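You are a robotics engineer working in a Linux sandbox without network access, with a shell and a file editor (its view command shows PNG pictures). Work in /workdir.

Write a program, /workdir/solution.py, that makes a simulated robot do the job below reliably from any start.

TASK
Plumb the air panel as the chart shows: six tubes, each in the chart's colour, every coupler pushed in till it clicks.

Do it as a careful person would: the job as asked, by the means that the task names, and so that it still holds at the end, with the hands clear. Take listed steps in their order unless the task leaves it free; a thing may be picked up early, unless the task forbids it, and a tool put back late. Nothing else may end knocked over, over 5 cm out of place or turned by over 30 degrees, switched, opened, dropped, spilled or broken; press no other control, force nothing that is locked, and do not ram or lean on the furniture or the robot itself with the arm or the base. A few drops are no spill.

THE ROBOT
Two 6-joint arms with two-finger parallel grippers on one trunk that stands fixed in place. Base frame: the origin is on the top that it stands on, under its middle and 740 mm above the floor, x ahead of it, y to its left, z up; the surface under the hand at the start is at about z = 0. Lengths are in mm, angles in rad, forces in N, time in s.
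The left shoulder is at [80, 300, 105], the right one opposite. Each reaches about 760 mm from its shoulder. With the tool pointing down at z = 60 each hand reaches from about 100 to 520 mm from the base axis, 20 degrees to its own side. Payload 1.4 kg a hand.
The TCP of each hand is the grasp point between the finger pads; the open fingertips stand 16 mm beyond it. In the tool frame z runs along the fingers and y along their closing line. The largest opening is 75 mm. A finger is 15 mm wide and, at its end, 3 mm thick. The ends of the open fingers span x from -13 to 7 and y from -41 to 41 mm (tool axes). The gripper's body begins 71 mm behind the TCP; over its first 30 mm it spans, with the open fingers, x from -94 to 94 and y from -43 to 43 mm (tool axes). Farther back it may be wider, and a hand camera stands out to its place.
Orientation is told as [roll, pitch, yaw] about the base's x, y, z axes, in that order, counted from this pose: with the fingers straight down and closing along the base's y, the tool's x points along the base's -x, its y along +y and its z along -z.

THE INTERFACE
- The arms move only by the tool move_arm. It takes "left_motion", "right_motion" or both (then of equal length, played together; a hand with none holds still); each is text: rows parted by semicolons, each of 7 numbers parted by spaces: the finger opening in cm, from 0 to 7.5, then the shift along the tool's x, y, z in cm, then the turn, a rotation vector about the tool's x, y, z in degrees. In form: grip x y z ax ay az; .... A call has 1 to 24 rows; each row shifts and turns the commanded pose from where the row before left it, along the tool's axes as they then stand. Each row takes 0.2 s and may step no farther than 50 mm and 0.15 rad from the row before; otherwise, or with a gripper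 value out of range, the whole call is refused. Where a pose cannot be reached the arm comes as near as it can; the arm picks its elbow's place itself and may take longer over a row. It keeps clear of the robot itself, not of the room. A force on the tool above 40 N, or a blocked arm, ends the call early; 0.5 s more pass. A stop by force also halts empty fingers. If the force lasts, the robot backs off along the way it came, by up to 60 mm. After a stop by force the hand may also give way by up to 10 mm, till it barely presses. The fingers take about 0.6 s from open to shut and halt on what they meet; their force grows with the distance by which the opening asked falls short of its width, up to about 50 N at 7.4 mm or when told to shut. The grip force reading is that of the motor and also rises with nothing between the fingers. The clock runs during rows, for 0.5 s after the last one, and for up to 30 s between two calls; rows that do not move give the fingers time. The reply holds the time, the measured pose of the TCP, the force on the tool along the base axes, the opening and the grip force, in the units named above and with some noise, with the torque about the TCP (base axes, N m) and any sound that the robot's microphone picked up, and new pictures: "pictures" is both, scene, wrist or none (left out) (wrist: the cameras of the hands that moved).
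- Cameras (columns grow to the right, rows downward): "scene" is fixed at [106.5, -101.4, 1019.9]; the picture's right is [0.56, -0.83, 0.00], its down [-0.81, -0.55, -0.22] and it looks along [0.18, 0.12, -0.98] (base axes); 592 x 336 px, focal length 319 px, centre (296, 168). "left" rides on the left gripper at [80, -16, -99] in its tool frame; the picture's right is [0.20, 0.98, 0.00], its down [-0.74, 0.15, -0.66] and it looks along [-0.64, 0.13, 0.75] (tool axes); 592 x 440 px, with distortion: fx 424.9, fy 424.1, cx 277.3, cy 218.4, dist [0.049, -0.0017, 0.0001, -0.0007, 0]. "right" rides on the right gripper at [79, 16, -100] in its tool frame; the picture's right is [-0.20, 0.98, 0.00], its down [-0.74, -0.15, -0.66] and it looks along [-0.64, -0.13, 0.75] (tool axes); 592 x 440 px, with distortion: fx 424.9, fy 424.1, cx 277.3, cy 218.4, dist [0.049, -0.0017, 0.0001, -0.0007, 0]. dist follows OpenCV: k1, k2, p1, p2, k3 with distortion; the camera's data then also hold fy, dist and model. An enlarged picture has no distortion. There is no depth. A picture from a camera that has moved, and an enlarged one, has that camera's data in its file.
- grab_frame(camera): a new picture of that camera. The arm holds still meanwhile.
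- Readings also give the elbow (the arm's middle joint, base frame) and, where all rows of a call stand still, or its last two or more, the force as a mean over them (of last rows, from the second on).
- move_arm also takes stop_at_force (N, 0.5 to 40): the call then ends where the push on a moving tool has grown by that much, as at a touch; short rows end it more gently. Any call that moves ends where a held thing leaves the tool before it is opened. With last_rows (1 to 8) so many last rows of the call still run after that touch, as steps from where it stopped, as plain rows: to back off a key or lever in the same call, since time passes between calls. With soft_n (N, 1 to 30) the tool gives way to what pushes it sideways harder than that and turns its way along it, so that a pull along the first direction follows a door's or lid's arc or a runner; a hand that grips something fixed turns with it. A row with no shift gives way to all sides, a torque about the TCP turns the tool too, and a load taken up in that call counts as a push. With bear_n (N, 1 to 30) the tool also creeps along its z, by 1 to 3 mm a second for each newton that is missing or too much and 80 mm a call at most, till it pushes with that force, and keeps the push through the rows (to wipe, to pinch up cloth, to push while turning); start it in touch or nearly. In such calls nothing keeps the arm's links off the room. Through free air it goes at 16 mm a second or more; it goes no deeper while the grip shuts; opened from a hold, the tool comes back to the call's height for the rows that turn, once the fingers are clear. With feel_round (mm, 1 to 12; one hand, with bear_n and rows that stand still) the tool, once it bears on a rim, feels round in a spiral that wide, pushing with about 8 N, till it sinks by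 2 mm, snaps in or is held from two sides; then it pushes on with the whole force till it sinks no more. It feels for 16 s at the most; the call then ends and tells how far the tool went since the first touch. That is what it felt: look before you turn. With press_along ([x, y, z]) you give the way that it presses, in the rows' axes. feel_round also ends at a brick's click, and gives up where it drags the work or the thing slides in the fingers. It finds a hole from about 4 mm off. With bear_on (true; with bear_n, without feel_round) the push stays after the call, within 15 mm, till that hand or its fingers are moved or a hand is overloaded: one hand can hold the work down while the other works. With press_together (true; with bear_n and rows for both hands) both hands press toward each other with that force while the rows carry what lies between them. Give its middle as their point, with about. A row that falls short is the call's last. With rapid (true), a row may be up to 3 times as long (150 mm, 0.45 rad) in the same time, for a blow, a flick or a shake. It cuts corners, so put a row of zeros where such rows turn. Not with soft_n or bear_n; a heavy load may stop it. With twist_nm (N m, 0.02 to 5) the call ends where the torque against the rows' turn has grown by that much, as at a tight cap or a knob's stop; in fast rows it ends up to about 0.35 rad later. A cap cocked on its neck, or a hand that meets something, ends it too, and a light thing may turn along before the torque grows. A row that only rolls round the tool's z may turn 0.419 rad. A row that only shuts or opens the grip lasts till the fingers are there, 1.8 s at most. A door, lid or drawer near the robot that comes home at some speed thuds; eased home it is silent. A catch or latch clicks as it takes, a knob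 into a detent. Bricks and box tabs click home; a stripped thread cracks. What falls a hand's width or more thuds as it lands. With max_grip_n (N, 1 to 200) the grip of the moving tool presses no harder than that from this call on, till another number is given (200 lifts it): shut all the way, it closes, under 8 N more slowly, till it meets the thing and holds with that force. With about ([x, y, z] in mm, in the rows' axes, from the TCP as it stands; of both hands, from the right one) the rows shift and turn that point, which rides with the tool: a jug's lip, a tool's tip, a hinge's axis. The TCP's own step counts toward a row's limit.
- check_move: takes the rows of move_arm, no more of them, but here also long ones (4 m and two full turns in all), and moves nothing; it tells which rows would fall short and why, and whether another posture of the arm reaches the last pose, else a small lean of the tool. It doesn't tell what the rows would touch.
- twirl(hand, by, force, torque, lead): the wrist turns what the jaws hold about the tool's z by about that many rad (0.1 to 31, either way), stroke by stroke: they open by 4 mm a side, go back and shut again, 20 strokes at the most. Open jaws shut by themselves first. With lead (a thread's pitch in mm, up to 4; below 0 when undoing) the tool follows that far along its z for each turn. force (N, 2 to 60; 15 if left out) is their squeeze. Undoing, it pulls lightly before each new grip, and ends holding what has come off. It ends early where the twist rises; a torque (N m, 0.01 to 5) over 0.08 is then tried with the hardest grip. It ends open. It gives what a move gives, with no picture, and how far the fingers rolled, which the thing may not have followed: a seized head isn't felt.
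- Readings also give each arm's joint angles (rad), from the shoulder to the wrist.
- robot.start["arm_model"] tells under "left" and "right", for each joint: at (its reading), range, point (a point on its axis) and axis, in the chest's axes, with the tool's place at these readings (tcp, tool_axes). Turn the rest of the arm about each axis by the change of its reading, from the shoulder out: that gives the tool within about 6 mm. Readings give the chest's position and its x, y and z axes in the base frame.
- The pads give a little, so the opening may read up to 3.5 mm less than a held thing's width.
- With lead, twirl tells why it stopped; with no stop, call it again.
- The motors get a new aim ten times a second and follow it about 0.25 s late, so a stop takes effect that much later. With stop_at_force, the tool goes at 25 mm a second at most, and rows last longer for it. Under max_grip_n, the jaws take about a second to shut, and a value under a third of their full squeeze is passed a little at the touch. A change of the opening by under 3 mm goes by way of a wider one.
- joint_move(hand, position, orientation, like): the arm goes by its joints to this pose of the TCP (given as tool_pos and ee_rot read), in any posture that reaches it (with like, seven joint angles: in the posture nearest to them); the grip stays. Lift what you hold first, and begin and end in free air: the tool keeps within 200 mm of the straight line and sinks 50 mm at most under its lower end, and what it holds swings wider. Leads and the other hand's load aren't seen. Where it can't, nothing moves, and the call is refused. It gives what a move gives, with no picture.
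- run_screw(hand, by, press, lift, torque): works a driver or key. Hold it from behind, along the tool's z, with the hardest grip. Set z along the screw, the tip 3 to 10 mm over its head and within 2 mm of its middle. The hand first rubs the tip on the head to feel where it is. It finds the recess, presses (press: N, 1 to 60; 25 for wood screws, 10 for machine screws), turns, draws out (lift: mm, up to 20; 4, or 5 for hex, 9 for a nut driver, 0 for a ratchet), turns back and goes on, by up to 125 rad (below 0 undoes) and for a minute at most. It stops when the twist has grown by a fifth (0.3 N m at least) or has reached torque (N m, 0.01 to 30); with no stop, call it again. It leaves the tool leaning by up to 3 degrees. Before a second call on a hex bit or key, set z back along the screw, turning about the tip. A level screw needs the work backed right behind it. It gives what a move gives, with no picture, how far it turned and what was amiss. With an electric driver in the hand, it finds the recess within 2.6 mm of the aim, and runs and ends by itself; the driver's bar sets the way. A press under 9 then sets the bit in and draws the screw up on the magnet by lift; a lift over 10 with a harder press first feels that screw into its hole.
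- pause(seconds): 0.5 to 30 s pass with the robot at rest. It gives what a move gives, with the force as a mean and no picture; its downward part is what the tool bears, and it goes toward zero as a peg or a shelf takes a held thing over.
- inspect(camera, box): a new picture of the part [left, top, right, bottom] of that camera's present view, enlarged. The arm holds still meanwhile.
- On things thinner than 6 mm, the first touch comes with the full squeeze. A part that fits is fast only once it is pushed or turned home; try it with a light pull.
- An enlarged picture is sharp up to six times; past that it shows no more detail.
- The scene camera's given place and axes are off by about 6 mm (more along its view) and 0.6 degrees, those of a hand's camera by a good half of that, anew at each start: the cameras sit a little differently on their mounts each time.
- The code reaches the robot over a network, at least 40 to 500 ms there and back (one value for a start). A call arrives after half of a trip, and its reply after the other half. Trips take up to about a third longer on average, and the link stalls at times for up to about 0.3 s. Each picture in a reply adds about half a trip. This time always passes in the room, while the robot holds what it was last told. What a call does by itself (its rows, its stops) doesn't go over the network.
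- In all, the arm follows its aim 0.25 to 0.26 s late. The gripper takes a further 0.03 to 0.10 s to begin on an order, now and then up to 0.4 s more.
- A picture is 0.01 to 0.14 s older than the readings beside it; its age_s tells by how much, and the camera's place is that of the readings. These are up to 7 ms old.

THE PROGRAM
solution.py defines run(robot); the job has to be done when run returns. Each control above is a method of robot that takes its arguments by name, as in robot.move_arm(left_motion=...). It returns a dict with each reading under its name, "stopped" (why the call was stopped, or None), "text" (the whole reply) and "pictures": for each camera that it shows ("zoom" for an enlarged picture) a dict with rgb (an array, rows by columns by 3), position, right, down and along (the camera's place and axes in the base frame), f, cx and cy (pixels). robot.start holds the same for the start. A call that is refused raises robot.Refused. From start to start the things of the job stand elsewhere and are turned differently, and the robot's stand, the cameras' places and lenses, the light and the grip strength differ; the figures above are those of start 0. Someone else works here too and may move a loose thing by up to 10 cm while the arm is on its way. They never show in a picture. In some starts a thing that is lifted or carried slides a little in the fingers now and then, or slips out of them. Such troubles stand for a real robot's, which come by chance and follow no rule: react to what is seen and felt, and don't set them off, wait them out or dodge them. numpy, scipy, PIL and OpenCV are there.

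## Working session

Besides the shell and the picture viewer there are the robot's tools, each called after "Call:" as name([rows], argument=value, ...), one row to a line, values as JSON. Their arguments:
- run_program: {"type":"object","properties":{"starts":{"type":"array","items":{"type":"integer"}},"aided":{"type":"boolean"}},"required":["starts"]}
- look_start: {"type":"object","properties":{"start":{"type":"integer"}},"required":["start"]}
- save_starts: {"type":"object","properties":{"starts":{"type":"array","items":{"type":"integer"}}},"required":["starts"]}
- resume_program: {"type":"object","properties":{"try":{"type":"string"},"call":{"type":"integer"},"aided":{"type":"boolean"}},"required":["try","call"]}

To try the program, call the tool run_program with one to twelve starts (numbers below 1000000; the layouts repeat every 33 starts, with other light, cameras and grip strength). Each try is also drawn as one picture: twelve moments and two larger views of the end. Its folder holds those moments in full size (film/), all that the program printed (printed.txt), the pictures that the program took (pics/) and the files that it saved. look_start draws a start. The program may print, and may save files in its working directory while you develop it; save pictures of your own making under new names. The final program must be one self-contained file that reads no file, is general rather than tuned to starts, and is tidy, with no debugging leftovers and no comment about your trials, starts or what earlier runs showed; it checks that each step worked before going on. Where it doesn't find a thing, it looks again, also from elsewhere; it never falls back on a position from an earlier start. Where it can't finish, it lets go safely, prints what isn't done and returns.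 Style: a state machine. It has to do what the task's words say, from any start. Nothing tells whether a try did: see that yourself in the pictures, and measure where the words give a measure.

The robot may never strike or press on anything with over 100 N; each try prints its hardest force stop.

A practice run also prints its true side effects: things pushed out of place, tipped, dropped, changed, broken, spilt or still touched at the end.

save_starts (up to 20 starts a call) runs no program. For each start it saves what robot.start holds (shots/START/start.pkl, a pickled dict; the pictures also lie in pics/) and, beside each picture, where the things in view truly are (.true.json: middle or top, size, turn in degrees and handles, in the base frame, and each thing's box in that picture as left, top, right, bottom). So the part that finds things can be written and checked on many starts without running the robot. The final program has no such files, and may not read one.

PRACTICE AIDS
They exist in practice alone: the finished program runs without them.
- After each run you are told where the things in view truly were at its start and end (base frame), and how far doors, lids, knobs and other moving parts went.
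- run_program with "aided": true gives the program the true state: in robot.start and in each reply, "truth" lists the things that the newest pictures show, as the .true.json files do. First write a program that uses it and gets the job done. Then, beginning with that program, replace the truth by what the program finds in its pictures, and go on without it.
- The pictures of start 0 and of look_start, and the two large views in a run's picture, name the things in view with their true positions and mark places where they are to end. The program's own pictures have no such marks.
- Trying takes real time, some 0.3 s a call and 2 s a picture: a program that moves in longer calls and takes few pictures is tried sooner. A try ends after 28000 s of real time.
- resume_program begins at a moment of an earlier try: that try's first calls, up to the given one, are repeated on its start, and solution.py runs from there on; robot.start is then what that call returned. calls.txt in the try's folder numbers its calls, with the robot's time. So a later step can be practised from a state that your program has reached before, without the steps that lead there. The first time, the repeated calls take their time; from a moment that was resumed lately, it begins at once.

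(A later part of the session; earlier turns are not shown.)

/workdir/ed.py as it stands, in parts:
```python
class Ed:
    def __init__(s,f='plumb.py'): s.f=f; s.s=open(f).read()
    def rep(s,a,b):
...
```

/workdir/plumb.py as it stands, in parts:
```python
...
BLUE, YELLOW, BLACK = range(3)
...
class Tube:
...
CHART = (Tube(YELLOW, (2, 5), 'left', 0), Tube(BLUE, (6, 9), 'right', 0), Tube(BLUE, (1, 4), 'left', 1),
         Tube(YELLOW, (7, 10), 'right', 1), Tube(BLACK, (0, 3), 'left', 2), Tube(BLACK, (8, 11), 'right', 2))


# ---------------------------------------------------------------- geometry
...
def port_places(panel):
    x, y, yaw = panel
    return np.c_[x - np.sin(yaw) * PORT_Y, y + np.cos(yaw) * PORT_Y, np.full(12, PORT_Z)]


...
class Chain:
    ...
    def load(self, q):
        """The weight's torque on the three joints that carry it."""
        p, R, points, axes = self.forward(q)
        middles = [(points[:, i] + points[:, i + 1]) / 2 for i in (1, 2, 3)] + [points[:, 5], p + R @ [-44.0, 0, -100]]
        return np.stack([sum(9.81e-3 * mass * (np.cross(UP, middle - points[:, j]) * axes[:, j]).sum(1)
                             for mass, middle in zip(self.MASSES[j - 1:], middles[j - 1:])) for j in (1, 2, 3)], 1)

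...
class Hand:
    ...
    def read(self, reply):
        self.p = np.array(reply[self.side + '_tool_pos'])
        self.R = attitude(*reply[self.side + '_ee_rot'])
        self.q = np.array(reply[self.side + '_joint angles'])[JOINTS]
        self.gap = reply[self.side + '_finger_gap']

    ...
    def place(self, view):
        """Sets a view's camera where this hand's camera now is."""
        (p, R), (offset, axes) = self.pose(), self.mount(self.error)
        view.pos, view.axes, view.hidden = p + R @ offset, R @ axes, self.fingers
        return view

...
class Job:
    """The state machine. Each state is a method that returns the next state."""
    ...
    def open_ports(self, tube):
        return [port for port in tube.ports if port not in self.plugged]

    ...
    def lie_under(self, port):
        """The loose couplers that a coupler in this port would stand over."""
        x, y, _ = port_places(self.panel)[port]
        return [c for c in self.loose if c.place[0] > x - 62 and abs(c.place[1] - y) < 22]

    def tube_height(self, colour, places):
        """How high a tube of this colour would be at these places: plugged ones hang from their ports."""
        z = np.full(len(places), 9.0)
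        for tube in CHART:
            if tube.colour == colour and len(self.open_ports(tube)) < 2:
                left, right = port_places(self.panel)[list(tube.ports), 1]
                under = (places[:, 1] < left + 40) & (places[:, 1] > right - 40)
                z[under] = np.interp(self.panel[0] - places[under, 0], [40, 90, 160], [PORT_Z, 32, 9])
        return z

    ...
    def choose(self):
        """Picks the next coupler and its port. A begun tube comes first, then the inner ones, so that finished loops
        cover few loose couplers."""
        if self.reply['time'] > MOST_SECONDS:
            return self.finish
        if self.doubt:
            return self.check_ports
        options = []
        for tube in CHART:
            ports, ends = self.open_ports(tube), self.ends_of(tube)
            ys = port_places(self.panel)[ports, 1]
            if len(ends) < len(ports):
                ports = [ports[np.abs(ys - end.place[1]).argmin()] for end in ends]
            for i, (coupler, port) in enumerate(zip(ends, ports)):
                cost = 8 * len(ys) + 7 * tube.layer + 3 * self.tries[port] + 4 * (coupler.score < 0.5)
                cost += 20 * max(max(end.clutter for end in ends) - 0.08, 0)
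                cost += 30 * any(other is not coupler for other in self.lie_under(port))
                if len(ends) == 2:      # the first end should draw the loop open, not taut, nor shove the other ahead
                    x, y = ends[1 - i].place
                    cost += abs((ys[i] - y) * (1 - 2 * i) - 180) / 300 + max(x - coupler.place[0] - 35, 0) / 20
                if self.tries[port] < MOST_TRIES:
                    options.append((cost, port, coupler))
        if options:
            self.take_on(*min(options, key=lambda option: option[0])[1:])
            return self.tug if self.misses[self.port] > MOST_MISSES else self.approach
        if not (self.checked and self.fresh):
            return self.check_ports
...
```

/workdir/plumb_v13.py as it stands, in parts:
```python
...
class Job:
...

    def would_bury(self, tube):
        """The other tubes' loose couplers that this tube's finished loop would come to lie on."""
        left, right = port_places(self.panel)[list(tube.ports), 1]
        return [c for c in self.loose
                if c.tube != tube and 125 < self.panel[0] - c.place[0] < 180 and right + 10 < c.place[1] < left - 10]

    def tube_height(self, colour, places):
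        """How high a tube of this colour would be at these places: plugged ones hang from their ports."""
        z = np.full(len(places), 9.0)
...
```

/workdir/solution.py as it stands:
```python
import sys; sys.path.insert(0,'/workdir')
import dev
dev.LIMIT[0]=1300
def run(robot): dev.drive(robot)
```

```bash
cd /workdir && python3 brief.py $(ls runs | grep ^062) | sed 's/>> call[^)]*)//g; s/(-0.2, 0) l gap/g/; s/ P14:[^ ]* h[-0-9]*//g; s/ s-\?[0-9.]* / /' | grep -E "=====|\] (P|OUT) |TUG|shake|lay_down" | sed 's/^\[[0-9]* t=[0-9]*\]//; s/let_go //' | cut -c1-130 | tr '\n' '|' | sed 's/=====/\n=/g'
```

```text
= 062_start722| P H313,144/26(0.76,0.12)| OUT H319,166/6(0.7,0.38)| TUG [219. 157.] 4 z0 0.07 g 3.8 to [149. 123. 25.]|
= 062_start755| P H317,145/27(0.72,0.15)| OUT H322,166/6(0.75,0.37)| TUG [227. 156.] 6 z0 0.09 g 4.2 to [157. 120. 25.]|
= 062_start756| P H329,133/9(0.57,0.39)dip5 H320,114/26(0.68,0.13)~| OUT H330,132/8(0.69,0.33)dip4| TUG [234. 123.] 4 z0 0.09 g 3.9 to [164. 86. 27.]| OUT H285,111/3(0.73,0.24)dip-5| TUG [225. 108.] 6 z1 0.11 g 4.1 to [180. 48. 28.]| P H315,106/27(0.8,0.23) G(0,-35,0) z1. g4.2| OUT H234,157/57(0.89,0.0) G z2.2 g13.3 P19:17,2,0 h17 P19, -0.14:19,1,1 h-20 snap OK| P H302,106/-49(0.69,0.04) H302,106/-58(0.69,0.33)dip-5 G(14,7,9) z1. g12.9 P19:16,4,2 h-10 snap OK|
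= 062_start788| P H293,165/6(0.12,0.22)dip17 H315,149/28(0.69,0.11)~| OUT H320,167/12(0.71,0.4)dip4| TUG [225. 150.] 8 z-1 0.04 g 3.8 to [166. 99. 26.]| OUT none H282,131/31(0.33,0.33)dip10~ none~ H280,141/6(0.69,0.14)dip-5 H284,136/7(0.64,0.37)dip-5| TUG [219. 127.] 9 z0 0.17 g 4.0 to [175. 66. 27.]| P H269,99/23(0.47,0.13)dip19 H276,106/35(0.45,0.22)dip5~ H274,102/-73(0.53,0.21)~ H271,99/-84(0.5,0.51)dip6 H275,104/45(0.49,0.33| P H269,126/-70(0.8,0.21)dip-4 H268,126/-69(0.49,0.21)dip5 H267,131/-75(0.47,0.23)dip10~ H268,124/-67(0.7,0.16)~ G(0,-28,0) z2.1 g| shake 3.5 [351. 93. 93.]| P H354,85/-52(0.88,0.0)dip9 G(0,7,0) z1.4 g13.0 snap OK|
= 062_start789| P H308,101/-102(0.49,0.06) H333,131/22(0.46,0.32)dip5~ H310,105/-12(0.42,0.26)~| OUT H333,133/9(0.62,0.34)| TUG [226. 122.] 6 z-1 0.03 g 4.0 to [173. 84. 23.]| P H309,96/-46(0.39,0.27)dip-5 H286,86/-98(0.57,0.4)~ H294,83/14(0.39,0.01)dip-5~ G(-21,-35,0) z4.9 g3.7| OUT H310,90/-7(0.5,0.11)dip-5 H318,90/-5(0.6,0.14)dip-5~ H319,88/2(0.52,0.19)dip5 H321,87/8(0.54,0.15)dip-5~ H316,86/-7(0.65,0.16|
= 062_start821| P H320,167/14(0.64,0.42)| OUT H320,167/12(0.72,0.4)| TUG [228. 148.] 11 z0 0.07 g 4.2 to [170. 96. 25.]| OUT H278,142/14(0.8,0.22)dip-5| TUG [228. 130.] 19 z1 0.21 g 4.2 to [220. 57. 28.]| P H266,72/8(0.72,0.02)dip-4| P H266,72/8(0.73,0.02)dip-5| TUG [235. 9.] 74 z-1 0.05 (-0.3, 3.141592653589793) l gap 4.3 to [255. -63. 24.]| OUT H252,84/66(0.74,0.18)(-0.47,-0.4) G(0,14,0) z8.3 g15.3| OUT H265,83/88(0.65,0.4)r G(-42,7,-42) z1.2 g12.9| lay_down|
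= 062_start822| P H303,104/-27(0.39,0.2) H320,114/24(0.66,0.14)~| OUT H329,132/5(0.59,0.3)dip4 H328,132/4(0.55,0.4)~ H286,92/-151(0.22,0.33)~ G(7,7,7) z8.9 g11.6 : the held thing left the tool; t| OUT H328,130/0(0.73,0.3) G(7,7,5) z0.9 g12.8 P19:17,2,1 h35 P19, -0.14:18,2,2 h-13 snap OK| P H331,101/-46(0.57,0.42) H333,102/-45(0.59,0.43)~ H331,100/-42(0.55,0.42)~ H329,103/-48(0.73,0.19) G(21,-14,21) z2.5 g12.8 P19:1|
= 062_start854| P H315,142/28(0.91,0.0)| OUT H319,166/9(0.76,0.42)| TUG [227. 152.] 8 z-1 0.08 g 4.3 to [168. 99. 23.]| P H313,139/33(0.86,0.0) G(14,7,0) z1.4 g13.0 P19:19,2,-1 h13 P19, -0.14:21,2,0 h-6 P19, 0.12:14,2,-3 h19 P19:12,1,5 h-1 P19, -0.1| lay_down| P H324,90/3(0.42,0.39) H324,92/-8(0.62,0.26)dip7~ G(14,7,14) z1.1 g13.0 snap OK| OUT H286,221/65(0.95,0.0) H284,223/67(0.95,0.0) G z1. g13.0 snap OK|
= 062_start855| P H302,133/5(0.15,0.23)dip11 H324,115/21(0.7,0.1)~| OUT H332,132/3(0.64,0.36)dip5 G(7,7,7) z8.7 g0.0| P H334,97/17(0.58,0.38)dip18 H335,100/-46(0.54,0.43)~ H332,97/26(0.62,0.35)dip18~ G(0,-35,0) z3.7 g3.8| P H335,98/-52(0.6,0.33)| TUG [282. 156.] -45 z1 0.13 g 0.0 to [276. 166. 25.]| P H335,97/-51(0.6,0.34)| TUG [281. 155.] -45 z2 0.22 g 3.8 to [256. 231. 29.]|
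= 062_start888| P none H326,117/20(0.68,0.1)~| OUT H333,133/3(0.66,0.35)dip4 G(7,7,7) z8. g0.0| OUT H332,135/1(0.86,0.14) G(-35,35,0) z1.7 g12.9 snap OK| P H325,116/-59(0.61,0.01) H329,109/-52(0.74,0.09)dip-5 G z0.1 g12.9 snap OK|
= 062_start921| P H306,109/58(0.21,0.12)dip8 H325,115/22(0.7,0.08)~| OUT H334,133/3(0.64,0.39)dip5 G(7,7,7) z7.4 g0.0| P H337,102/-45(0.52,0.42) H338,102/-45(0.58,0.39)~ H336,101/-41(0.51,0.43)~ H334,102/-48(0.74,0.17) G(21,-7,21) z4.4 g12.9 P19:13|
= 062_start954| P H328,131/6(0.56,0.38)dip6 H317,113/25(0.65,0.11)~| OUT H329,131/5(0.7,0.31)dip4| TUG [231. 127.] 2 z0 0.07 g 4.1 to [156. 106. 25.]| OUT H282,116/-5(0.74,0.23)dip-5| TUG [227. 119.] -4 z3 0.14 g 3.8 to [182. 179. 30.]| P H298,102/-4(0.64,0.13)dip-5 H301,103/5(0.63,0.35) G(-35,35,-35) z-0.7 g4.3| P H316,103/9(0.49,0.22)dip-5 H318,105/8(0.63,0.23)dip-5~ G(0,-35,0) z3.8 g12.7 P19:14,4,3 h-5 snap OK|
```

```bash
cd /workdir && python3 - <<'EOF'
s=open('plumb.py').read()
def rep(a,b):
    global s
    assert s.count(a)==1,(s.count(a),a); s=s.replace(a,b)
rep("""    def tube_height(self, colour, places):
""","""    def would_bury(self, tube):
        \"\"\"The other tubes' couplers that lie free now, but where this tube's finished loop will rest on the table.\"\"\"
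        left, right = port_places(self.panel)[list(tube.ports), 1]
        return [c for c in self.loose if c.tube != tube and c.clutter < 0.1
                and 125 < self.panel[0] - c.place[0] < 180 and right + 10 < c.place[1] < left - 10]

    def tube_height(self, colour, places):
""")
rep("""                cost += 30 * any(other is not coupler for other in self.lie_under(port))
""","""                cost += 30 * any(other is not coupler for other in self.lie_under(port))
                cost += 16 * (len(ys) == 2 and any(other.tube.layer == OUTERMOST for other in self.would_bury(tube)))
""")
rep("""         Tube(YELLOW, (7, 10), 'right', 1), Tube(BLACK, (0, 3), 'left', 2), Tube(BLACK, (8, 11), 'right', 2))
""","""         Tube(YELLOW, (7, 10), 'right', 1), Tube(BLACK, (0, 3), 'left', 2), Tube(BLACK, (8, 11), 'right', 2))
OUTERMOST = max(tube.layer for tube in CHART)
""")
rep("""        cover few loose couplers.\"\"\"
""","""        cover few loose couplers; an outermost tube goes ahead of one that would bury its couplers.\"\"\"
""")
open('plumb.py','w').write(s)
EOF
awk 'length>120' plumb.py; cp plumb.py plumb_v15.py; python3 - <<'EOF'
# in which logged 'choose' states would the rule apply?
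import glob,pickle,collections,numpy as np,dev
from plumb import *
hit=collections.defaultdict(set); tot=collections.defaultdict(set); cl=collections.defaultdict(list)
for f in sorted(glob.glob('runs/*/saves.pkl')):
    run=f.split('/')[1]
    if int(run[:3])<29: continue
    lay=int(run.split('start')[1])%33
    try: S=pickle.load(open(f,'rb'))
    except Exception: continue
    for k in S:
        if k[1]!='choose': continue
        try: d=pickle.loads(S[k])
        except Exception: continue
        j=Job.__new__(Job); j.__dict__.update(d); tot[lay].add(run)
        for t in CHART:
            if len(j.open_ports(t))==2:
                for c in j.would_bury(t):
                    if c.tube.layer==2 and t.layer<2: hit[lay].add(run); cl[lay].append(round(c.clutter,2))
print({l:(len(v),len(tot[l]),max(cl[l])) for l,v in sorted(hit.items())}, len(tot[0]),len(tot[29]),len(tot[30]))
EOF
```

```text
{29: (15, 15, 0.01), 30: (17, 17, 0.0)} 9 15 17
```

```bash
cd /workdir && ls && md5sum plumb.py plumb_v15.py plumb_v11.py solution.py && awk 'length>120' plumb.py | wc -l && wc -l plumb.py
```

```text
__pycache__
a_.py
brief.py
calls.py
core.py
cover.pkl
cover.py
cover2.py
cover3.py
data.py
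depthstat.py
dev.py
ed.py
endpics.py
evaldip.py
evalfit.py
evalflip.py
evalports.py
evalports2.py
exp.py
firsts.pkl
fit0.py
fit1.py
flip0.pkl
flip1.pkl
flip2.pkl
flip_v11.pkl
flip_v11.txt
flip_v12.pkl
lay.py
lib.py
mkports.py
mkports2.py
mkset.py
mont.py
peek.py
pics
pics.py
plumb.py
plumb_tug.py
plumb_v1.py
plumb_v10.py
plumb_v11.py
plumb_v12.py
plumb_v13.py
plumb_v14.py
plumb_v15.py
plumb_v2.py
plumb_v3.py
plumb_v4.py
plumb_v5.py
plumb_v6.py
plumb_v7.py
plumb_v8.py
plumb_v9.py
ports.pkl
ports2.pkl
pushes.pkl
rawpics.py
rawview.py
res.py
runs
see.py
set020.pkl
shake.py
shots
show.py
solution.py
start0
stations.pkl
stations.py
stress.py
t0.py
t1.py
t2.py
t3.py
t4.py
t5.py
t6.py
tips.py
v
vis0.py
vox.py
wrap.py
x1.py
x2.py
c0866cbcabf51c1edc2e144ce4cea561  plumb.py
c0866cbcabf51c1edc2e144ce4cea561  plumb_v15.py
eb85ec93281908919799592338c622ec  plumb_v11.py
27712ffc0a71b0efdfdd62ee37353ded  solution.py
0
1377 plumb.py
```

```bash
cd /workdir && sed -n 1,420p plumb.py
```

```text
"""Plumbs the air panel: six tubes, twelve push-in couplers, seen with the hand cameras only."""
from dataclasses import dataclass
from functools import cached_property
from itertools import combinations, product

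import cv2
import numpy as np
from scipy.optimize import least_squares
from scipy.sparse.csgraph import dijkstra
from scipy.spatial.transform import Rotation

BLUE, YELLOW, BLACK = range(3)
COLOURS = ('blue', 'yellow', 'black')
SIGN = {'left': 1, 'right': -1}
UP = np.array([0, 0, 1.0])

# The panel's ports from left to right, and their distance from its middle.
PORTS = ('OUT', 'SIDE A', 'SIDE B', 'P', '1A', '1B', '2A', '2B', 'X', 'END A', 'END B', 'IN')
PORT_Y = np.array([310, 230, 180, 100, 60, 20, -20, -60, -100, -180, -230, -310.0])
PORT_Z = 40.0
RING_RADIUS = 9.0


@dataclass(frozen=True)
class Tube:
    colour: int
    ports: tuple
    side: str
    layer: int      # counted from the panel's middle outward


CHART = (Tube(YELLOW, (2, 5), 'left', 0), Tube(BLUE, (6, 9), 'right', 0), Tube(BLUE, (1, 4), 'left', 1),
         Tube(YELLOW, (7, 10), 'right', 1), Tube(BLACK, (0, 3), 'left', 2), Tube(BLACK, (8, 11), 'right', 2))
OUTERMOST = max(tube.layer for tube in CHART)


# ---------------------------------------------------------------- geometry

FINGERS_DOWN = np.diag([-1.0, 1.0, -1.0])


def unit(v):
    return v / np.linalg.norm(v, axis=-1, keepdims=True)


def turn(vector):
    return Rotation.from_rotvec(vector).as_matrix()


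def turn_of(R):
    return Rotation.from_matrix(R).as_rotvec()


def attitude(roll, pitch, yaw):
    return Rotation.from_euler('xyz', [roll, pitch, yaw]).as_matrix() @ FINGERS_DOWN


def wrap(angle):
    return (angle + np.pi) % (2 * np.pi) - np.pi


def port_places(panel):
    x, y, yaw = panel
    return np.c_[x - np.sin(yaw) * PORT_Y, y + np.cos(yaw) * PORT_Y, np.full(12, PORT_Z)]


def lying(x, y, heading, dip=0.0, raised=0.0):
    """The pose of a coupler that rests on its lowest edge: its middle, and axes with x toward the nipple."""
    height = 7 * np.cos(dip) + max(-14 * np.sin(dip), 10 * np.sin(dip), 22 * np.sin(dip) - 3.8 * np.cos(dip))
    return np.array([x, y, height + raised]), turn(heading * UP) @ turn([0, dip, 0])


# ---------------------------------------------------------------- pictures

def sample(image, uv):
    uv = np.asarray(uv, np.float32) - 0.5
    flat = uv.reshape(-1, uv.shape[-2], 2)
    out = cv2.remap(image, flat[..., 0], flat[..., 1], cv2.INTER_LINEAR, borderMode=cv2.BORDER_REPLICATE)
    return out.reshape(uv.shape[:-1] + image.shape[2:])


def paints(rgb):
    """How blue, how yellow or brass, and how black each pixel is, with the light's cast taken out."""
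    f = rgb.astype(np.float32)
    bright = f.mean(2)
    plain = (bright > np.percentile(bright, 55)) & (np.ptp(f, axis=2) < 0.3 * bright)
    f = cv2.GaussianBlur(f / np.median(f[plain], axis=0).astype(np.float32), (0, 0), 0.6)
    bright = f.max(2)
    ground = cv2.morphologyEx(cv2.medianBlur(bright, 5), cv2.MORPH_CLOSE, np.ones((81, 81)))
    ground = cv2.blur(ground, (31, 31)).clip(0.6, 1.1)
    tint = (f[..., 2] - f[..., 0]) / (f[..., 2] + f[..., 0] + 0.15)
    blue = np.clip(0.5 + (tint - 0.22) / 0.2, 0, 1)
    warm = np.clip(0.5 - (tint + 0.22) / 0.2, 0, 1)
    black = np.clip(0.5 + (0.5 - bright / ground) / 0.22, 0, 1) * (1 - blue) * (1 - warm)
    sheen = cv2.morphologyEx(black, cv2.MORPH_CLOSE, cv2.getStructuringElement(cv2.MORPH_ELLIPSE, (15, 15)))
    black = np.maximum(black, sheen * np.clip((0.9 - bright / ground) / 0.12, 0, 1) * (1 - blue) * (1 - warm))
    return np.dstack([blue, warm, black]).astype(np.float32)


class View:
    """A picture with its camera; hidden marks the pixels that the fingers take up."""

    def __init__(self, picture):
        self.rgb = picture['rgb']
        self.pos = self.axes = self.hidden = None
        self.f = np.array([picture['f'], picture.get('fy', picture['f'])], float)
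        self.c = np.array([picture['cx'], picture['cy']], float)
        self.dist = np.asarray(picture.get('dist', np.zeros(5)), float)

    @cached_property
    def paint(self):
        return paints(self.rgb)

    def pixels(self, slopes):
        k1, k2, p1, p2, k3 = self.dist
        x, y = slopes[..., 0], slopes[..., 1]
        r2 = x * x + y * y
        gain = 1 + r2 * (k1 + r2 * (k2 + r2 * k3))
        return self.c + self.f * np.stack([x * gain + 2 * p1 * x * y + p2 * (r2 + 2 * x * x),
                                           y * gain + 2 * p2 * x * y + p1 * (r2 + 2 * y * y)], -1)

    def slopes(self, uv):
        xy = (uv - self.c) / self.f
        for _ in range(5):
            xy = xy + (uv - self.pixels(xy)) / self.f
        return xy

    def project(self, points):
        C = (points - self.pos) @ self.axes
        return self.pixels(C[..., :2] / np.maximum(C[..., 2:], 20))

    def rays(self, uv):
        xy = self.slopes(uv)
        return np.concatenate([xy, np.ones_like(xy[..., :1])], -1) @ self.axes.T

    def meet(self, uv, point, normal):
        rays = self.rays(uv)
        return self.pos + rays * (((point - self.pos) @ normal) / (rays @ normal))[..., None]

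    def shows(self, uv):
        inside = ((uv > 1) & (uv < np.array(self.rgb.shape[1::-1]) - 1)).all(-1)
        return inside & (sample(self.hidden, uv) < 0.5)


def find_rings(view):
    """The whole brass rings round free ports: (slopes of the middle, depth by size)."""
    f = cv2.GaussianBlur(view.rgb.astype(np.float32), (0, 0), 0.65)
    chroma = f[..., 0] - f[..., 2]
    warmth = chroma / (f.mean(2) + 10)
    warmth -= np.median(warmth[f.max(2) > np.percentile(f.max(2), 45)])
    rings, middles = [], []
    for level in (0.42, 0.3, 0.58):
        contours, tree = cv2.findContours((warmth > level).astype(np.uint8), cv2.RETR_CCOMP, cv2.CHAIN_APPROX_NONE)
        for contour, (_, _, child, parent) in zip(contours, tree[0] if contours else []):
            if parent >= 0 or child < 0 or len(contour) < 25:
                continue
            middle, size, angle = cv2.fitEllipse(contour)
            middle, radii = np.array(middle) + 0.5, np.array(size) / 2
            axes = turn(np.radians(angle) * UP)[:2, :2].T
            if radii[1] > 2.2 * radii[0] or any(np.linalg.norm(middle - m) < 6 for m in middles):
                continue
            if np.std(np.linalg.norm((contour[:, 0] + 0.5 - middle) @ axes.T / radii, axis=1)) * radii[1] > 0.6:
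                continue
            angles = np.linspace(0, 2 * np.pi, 48, endpoint=False)
            spokes = (np.c_[np.cos(angles), np.sin(angles)] * (radii + 0.5)) @ axes
            across = np.linspace(-1, 1, 29) * min(3.5, radii[0] / 3.5)
            profile = sample(chroma, middle + spokes[:, None] + unit(spokes)[:, None] * across[:, None])
            high, low = profile[:, :3].mean(1, keepdims=True), profile[:, -3:].mean(1, keepdims=True)
            if np.min(high - low) < max(0.3 * np.median(high - low), 1):
                continue
            share = np.clip((profile - low) / (high - low), 0, 1).mean(1)
            edge = middle + spokes + unit(spokes) * (across[-1] * (2 * share - 1))[:, None]
            anchor = view.pos + 200 * view.rays(middle)
            on_face = view.meet(edge, anchor, np.array([1.0, 0, 0])) - anchor
            (y, z), (narrow, wide), _ = cv2.fitEllipse(on_face[:, 1:].astype(np.float32))
            if wide < 1.35 * narrow:
                middles.append(middle)
                depth = 200 * 2 * RING_RADIUS / np.sqrt(narrow * wide)
                rings.append((view.slopes(view.project(anchor + [0, y, z])), depth))
    return rings


def name_rings(view, rings, panel=None):
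    """Tells the rings' ports by the pattern of their gaps, helped by the panel's rough pose if that is known.

    Returns (port, slopes) for each ring and the panel's pose that follows; no rings if the pattern is unclear.
    """
    if len(rings) < (4 if panel is None else 3):
        return [], None
    P = view.pos + np.array([np.r_[xy, 1] * depth for xy, depth in rings]) @ view.axes.T
    along = np.linalg.svd(P - P.mean(0))[2][0]
    spots = (P - P.mean(0)) @ along * np.sign(along[1])
    shifts = np.arange(-150, 151, 2.0) if panel is None else panel[1] + np.arange(-50, 51, 2.0)
    y = np.array([P[:, 1].mean() - shift + spots * scale for shift in shifts for scale in np.linspace(0.95, 1.05, 5)])
    options = np.abs(y[..., None] - PORT_Y).argmin(-1)
    costs = np.sqrt(np.mean((y - PORT_Y[options]) ** 2, axis=1))
    ports = options[costs.argmin()]
    rival = costs[(options != ports).any(1)].min(initial=np.inf)
    if costs.min() > 4 or rival < 2 * costs.min() + 2 or len(set(ports)) < len(ports):
        return [], None
    guess = np.r_[P[:, 0].mean(), (P[:, 1] - PORT_Y[ports]).mean(), 0]
    return [(port, xy) for port, (xy, _) in zip(ports, rings)], guess


def match_rings(view, rings, panel, within):
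    """The rings that lie near a port of the known panel: (port, slopes)."""
    C = (port_places(panel) - view.pos) @ view.axes
    matches = []
    for xy, depth in rings:
        miss = np.linalg.norm(C[:, :2] - xy * C[:, 2:], axis=1)
        port = miss.argmin()
        if miss[port] < within and abs(depth / C[port, 2] - 1) < 0.15:
            matches.append((port, xy))
    return matches


def find_fingers(views):
    """The shut fingers are what is dark in every picture: their mask and the pixel of their tip."""
    greys = [cv2.GaussianBlur(view.rgb.mean(2), (0, 0), 0.6) for view in views]
    bright = np.percentile([g / np.percentile(g[:130], 70) for g in greys], 80, axis=0)
    dark = cv2.morphologyEx((bright < 0.55).astype(np.uint8), cv2.MORPH_OPEN, np.ones((3, 3)))
    _, labels, stats, _ = cv2.connectedComponentsWithStats(dark)
    rows, cols = np.nonzero(labels == 1 + stats[1:, cv2.CC_STAT_AREA].argmax())
    mask = np.zeros(dark.shape, np.float32)
    for row in np.unique(rows):
        mask[row, cols[rows == row].min():cols[rows == row].max() + 1] = 1
    tip = np.array([cols[rows < rows.min() + 6].mean() + 0.5, rows.min()])
    return cv2.dilate(mask, np.ones((7, 7))), tip


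# ---------------------------------------------------------------- couplers

def prism(start, start_radius, end, end_radius, flat=0.414):
    ring = np.array([(a * p, b * q) for a in (1, -1) for b in (1, -1) for p, q in ((1, flat), (flat, 1))])
    return np.vstack([np.c_[np.full(8, x), radius * ring] for x, radius in ((start, start_radius), (end, end_radius))])


# A coupler along its own x: brass nipple, body, steel collar and the first bit of tube.
PARTS = np.array([prism(10, 3.5, 21.2, 3.2), prism(-16, 7, 10, 7, 0.55), prism(-22, 3.9, -16, 5),
                  prism(-32, 3, -22, 3)])
NIPPLE_TIP = np.array([22.0, 0, 0])
NIPPLE_LENGTH = 12.0
SEATED_DEPTH = 8.5      # a nipple that seems to be in less deep than this may not be latched
LOOSE_DEPTH = 4.5       # and less deep than this, it is not


class Patch:
    """The pixels round a coupler's presumed place, and how well a pose of the coupler explains them.

    Paint that the pose leaves unexplained may be a neighbour's; it counts by the weight stray.
    """

    def __init__(self, view, colour, pose, margin, grain, stray=0.5):
        self.view, self.colour, self.blur, self.stray = view, colour, 1.5 * grain, stray
        self.depth = max((pose[0] - view.pos) @ view.axes[:, 2], 20)
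        outline = self.outlines(pose).reshape(-1, 2)
        grid = [np.arange(a - margin, b + margin, grain) for a, b in zip(outline.min(0), outline.max(0))]
        self.xy = np.stack(np.meshgrid(*grid), -1).reshape(-1, 2).astype(np.float32)
        self.xy = self.xy[self.distance(outline) < margin]
        uv = view.pixels(self.xy / self.depth)
        self.seen = view.shows(uv).astype(np.float32)
        paint = sample(view.paint, uv)
        self.own, self.warm = paint[:, colour], paint[:, YELLOW]
        self.other = paint.sum(1) - self.own

    def outlines(self, pose):
        C = (PARTS @ pose[1].T + pose[0] - self.view.pos) @ self.view.axes
        return (C[..., :2] / np.maximum(C[..., 2:], 20) * self.depth).astype(np.float32)

    def distance(self, points):
        hull = cv2.convexHull(points)[:, 0]
        outward = unit((np.roll(hull, -1, 0) - hull)[:, ::-1] * np.float32([1, -1]))
        return (outward @ self.xy.T - (outward * hull).sum(1)[:, None]).max(0)

    def cover(self, pose):
        """The share of each pixel that each part takes up, nearer parts hiding farther ones."""
        outlines, free, shares = self.outlines(pose), 1.0, [None] * len(PARTS)
        for i in np.argsort(np.abs(PARTS[:, :, 0].mean(1) - (self.view.pos - pose[0]) @ pose[1][:, 0])):
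            shares[i] = free * np.clip(0.5 - self.distance(outlines[i]) / self.blur, 0, 1)
            free = free - shares[i]
        return shares

    def misfit(self, pose):
        nipple, body, collar, stub = self.cover(pose)
        painted = body + stub + nipple * (self.colour == YELLOW) + 0.4 * collar * (self.colour == BLACK)
        missing = (painted - self.own) * self.seen * (1 - 0.6 * self.other)
        missing = np.maximum(missing, self.stray * missing)
        return missing if self.colour == YELLOW else np.r_[missing, 1.25 * (nipple - self.warm) * self.seen]

    def fit(self, pose_of, start, steps, spread=np.inf):
        """Gauss-Newton over the parameters of pose_of: (parameters, cost)."""
        x = start = np.array(start, float)
        steps = np.array(steps, float)

        def residuals(x):
            return np.r_[self.misfit(pose_of(x)), 2 * (x - start) / spread]

        r = residuals(x)
        for _ in range(8):
            J = np.array([residuals(x + d) - residuals(x - d) for d in np.diag(steps) / 2])
            dx = np.linalg.solve(J @ J.T + 0.01 * np.eye(len(x)), -J @ r) * steps
            for gain in (2.0, 1.0, 0.4):
                better = residuals(x + gain * dx)
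                if better @ better < r @ r:
                    x, r = x + gain * dx, better
                    break
            else:
                break
        return x, r @ r

    def grades(self, pose):
        """How much of the body is in view, and the share of the right paint on each part and round them."""
        nipple, body, collar, stub = self.cover(pose)
        gap = np.min([self.distance(outline) for outline in self.outlines(pose)], 0)

        def share(paint, where):
            return float(((paint * where) @ self.seen + 0.5) / (where @ self.seen + 1))

        return dict(seen=float(body @ self.seen / (body.sum() + 1)), body=share(self.own, body),
                    covered=share(self.other, body), nipple=share(self.warm, nipple), collar=share(self.warm, collar),
                    stub=share(self.own, stub) + 0.6 * share(self.other, stub),
                    halo=share(self.own, 1.0 * ((gap > 1.2) & (gap < 4))))


@dataclass(eq=False)
class Coupler:
    colour: int
    place: np.ndarray
    heading: float
    dip: float = 0.0
    raised: float = 0.0
    score: float = 0.0
    clutter: float = 0.0
    tube: Tube = None

    @property
    def pose(self):
        return lying(*self.place, self.heading, self.dip, self.raised)


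class Surroundings:
    """A map of the other tubes and couplers round a coupler, in its own axes and counted from the grip."""
    OWN = (prism(8, 5.5, 24, 5), prism(-18, 9, 12, 9, 0.55), prism(-24, 6, -15, 7), prism(-70, 10, -18, 5))
    X, Y = (axis.ravel() for axis in np.meshgrid(np.arange(-60, 61, 2.0), np.arange(-50, 51, 2.0)))

    def __init__(self, view, coupler, height_of=lambda colour, places: np.full(len(places), 9.0)):
        """height_of tells how high a tube of a colour would be at places."""
        middle, axes = coupler.pose
        foreign = [(view.paint[..., colour] > 0.7).astype(np.float32) for colour in range(3)]
        for part, colour in [*zip(self.OWN, (YELLOW, BLACK, BLACK, coupler.colour)), (self.OWN[1], coupler.colour)]:
            outline = view.project(part @ axes.T + middle).clip(-2000, 2000).astype(np.int32)
            cv2.fillConvexPoly(foreign[colour], cv2.convexHull(outline), 0)
        self.places = middle[:2] + np.c_[self.X + GRIP_STATION, self.Y] @ axes[:2, :2].T
        self.taken = self.low = np.zeros(len(self.X))
        for colour in range(3):
            z = height_of(colour, self.places)
            uv = view.project(np.c_[self.places, z])
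            there = np.where(view.shows(uv), sample(foreign[colour], uv), 0.04)
            self.taken, self.low = np.maximum(self.taken, there), np.maximum(self.low, there * (z < 24))

    def within(self, x0, x1, y, half_width):
        return (self.X >= x0) & (self.X <= x1) & (np.abs(self.Y - y) <= half_width)

    def clutter(self, along=0):
        """The share of the open fingers' room on the table that other things take up."""
        return self.low[self.within(along - 9, along + 9, 0, 17)].mean()

    def berth_cost(self, berth, face):
        """How badly a spot suits for the fingers to come down at, and for the coupler to be lifted from."""
        blocked = np.maximum(self.taken, self.places[:, 0] > face - 4)
        crowding = sum(blocked[self.within(berth[0] - 14, berth[0] + 32, berth[1], width)].mean() for width in (12, 20))
        distance = np.hypot(*berth)
        way = np.array(berth) / max(distance, 1)
        ahead = self.X * way[0] + self.Y * way[1]
        swept = (np.abs(self.X * way[1] - self.Y * way[0]) < 8) & (ahead > 0) & (ahead < distance)
        shoving = (self.taken * ahead)[swept].sum() / 2000
        return crowding + shoving + distance / 600 + max(berth[0], 0) * self.clutter() / 60

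    def berths(self, face, failed):
        """The spots round the coupler, the best first; those near one that has failed come later."""
        def cost(berth):
            nearness = sum(np.exp(-np.sum(np.subtract(berth, other) ** 2) / 800) for other in failed)
            return self.berth_cost(berth, face) + 0.3 * nearness

        return sorted(((x, y) for x in range(-42, 22, 7) for y in range(-35, 36, 7)), key=cost)

    def landing(self, berth):
        """Where along the coupler's line, between the berth and the grip, the open fingers best go down."""
        return min(np.linspace(0, berth[0], 4), key=lambda along: self.clutter(along) + abs(along) / 600)


def fit_lying(view, colour, place, presumed=()):
    """The coupler that lies about there, or None. Presumed headings are tried first."""
    def pose_of(x):
        return lying(*x)

    patch = Patch(view, colour, lying(*place, 0), 28, 1.8)
    headings = np.linspace(-np.pi, np.pi, 24, endpoint=False)
    costs = np.array([np.sum(patch.misfit(lying(*place, heading)) ** 2) for heading in headings])
    lows = [i for i in np.argsort(costs) if costs[i] <= min(costs[i - 1], costs[(i + 1) % 24])][:3]
    rough = sorted((patch.fit(pose_of, [*place, headings[i]], [1.5, 1.5, 0.12]) for i in lows), key=lambda fit: fit[1])
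    starts = [(*place, heading) for heading in presumed] + [x for x, _ in rough]
    starts.append(rough[0][0] + np.r_[-4 * np.cos(rough[0][0][2]), -4 * np.sin(rough[0][0][2]), np.pi])
    best = None
    for x in starts:
        patch = Patch(view, colour, lying(*x), 6, 0.7)
        x, _ = patch.fit(pose_of, [*x, 0], [0.6, 0.6, 0.04, 0.06], np.r_[[np.inf] * 3, 0.15])
        g = patch.grades(lying(*x))
        if g['seen'] < 0.6 or g['body'] < 0.4 or g['body'] + g['covered'] < 0.8 or g['halo'] > 0.45:
            continue
        score = g['body'] - g['halo'] + 0.5 * g['seen'] + 0.4 * min(g['nipple'], 0.5) + 0.3 * g['stub'] - 0.9
        backward = np.cos(x[2]) < -0.3 and all(np.cos(x[2] - heading) < 0.5 for heading in presumed)
        score -= 0.22 * backward + 0.7 * max(-0.15 - x[3], 0)       # pointing backward or up is unlikely
        score -= 0.7 * (colour != YELLOW) * max(g['collar'] - g['nipple'], 0)     # brass shows at the wrong end
        if best is None or score > best.score:
            best = Coupler(colour, x[:2], wrap(x[2]), np.clip(x[3], -0.1, 0.4), score=score, clutter=g['covered'])
        if score > 0.75:
            break
    if best:
        best.clutter = max(best.clutter, Surroundings(view, best).clutter())
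```

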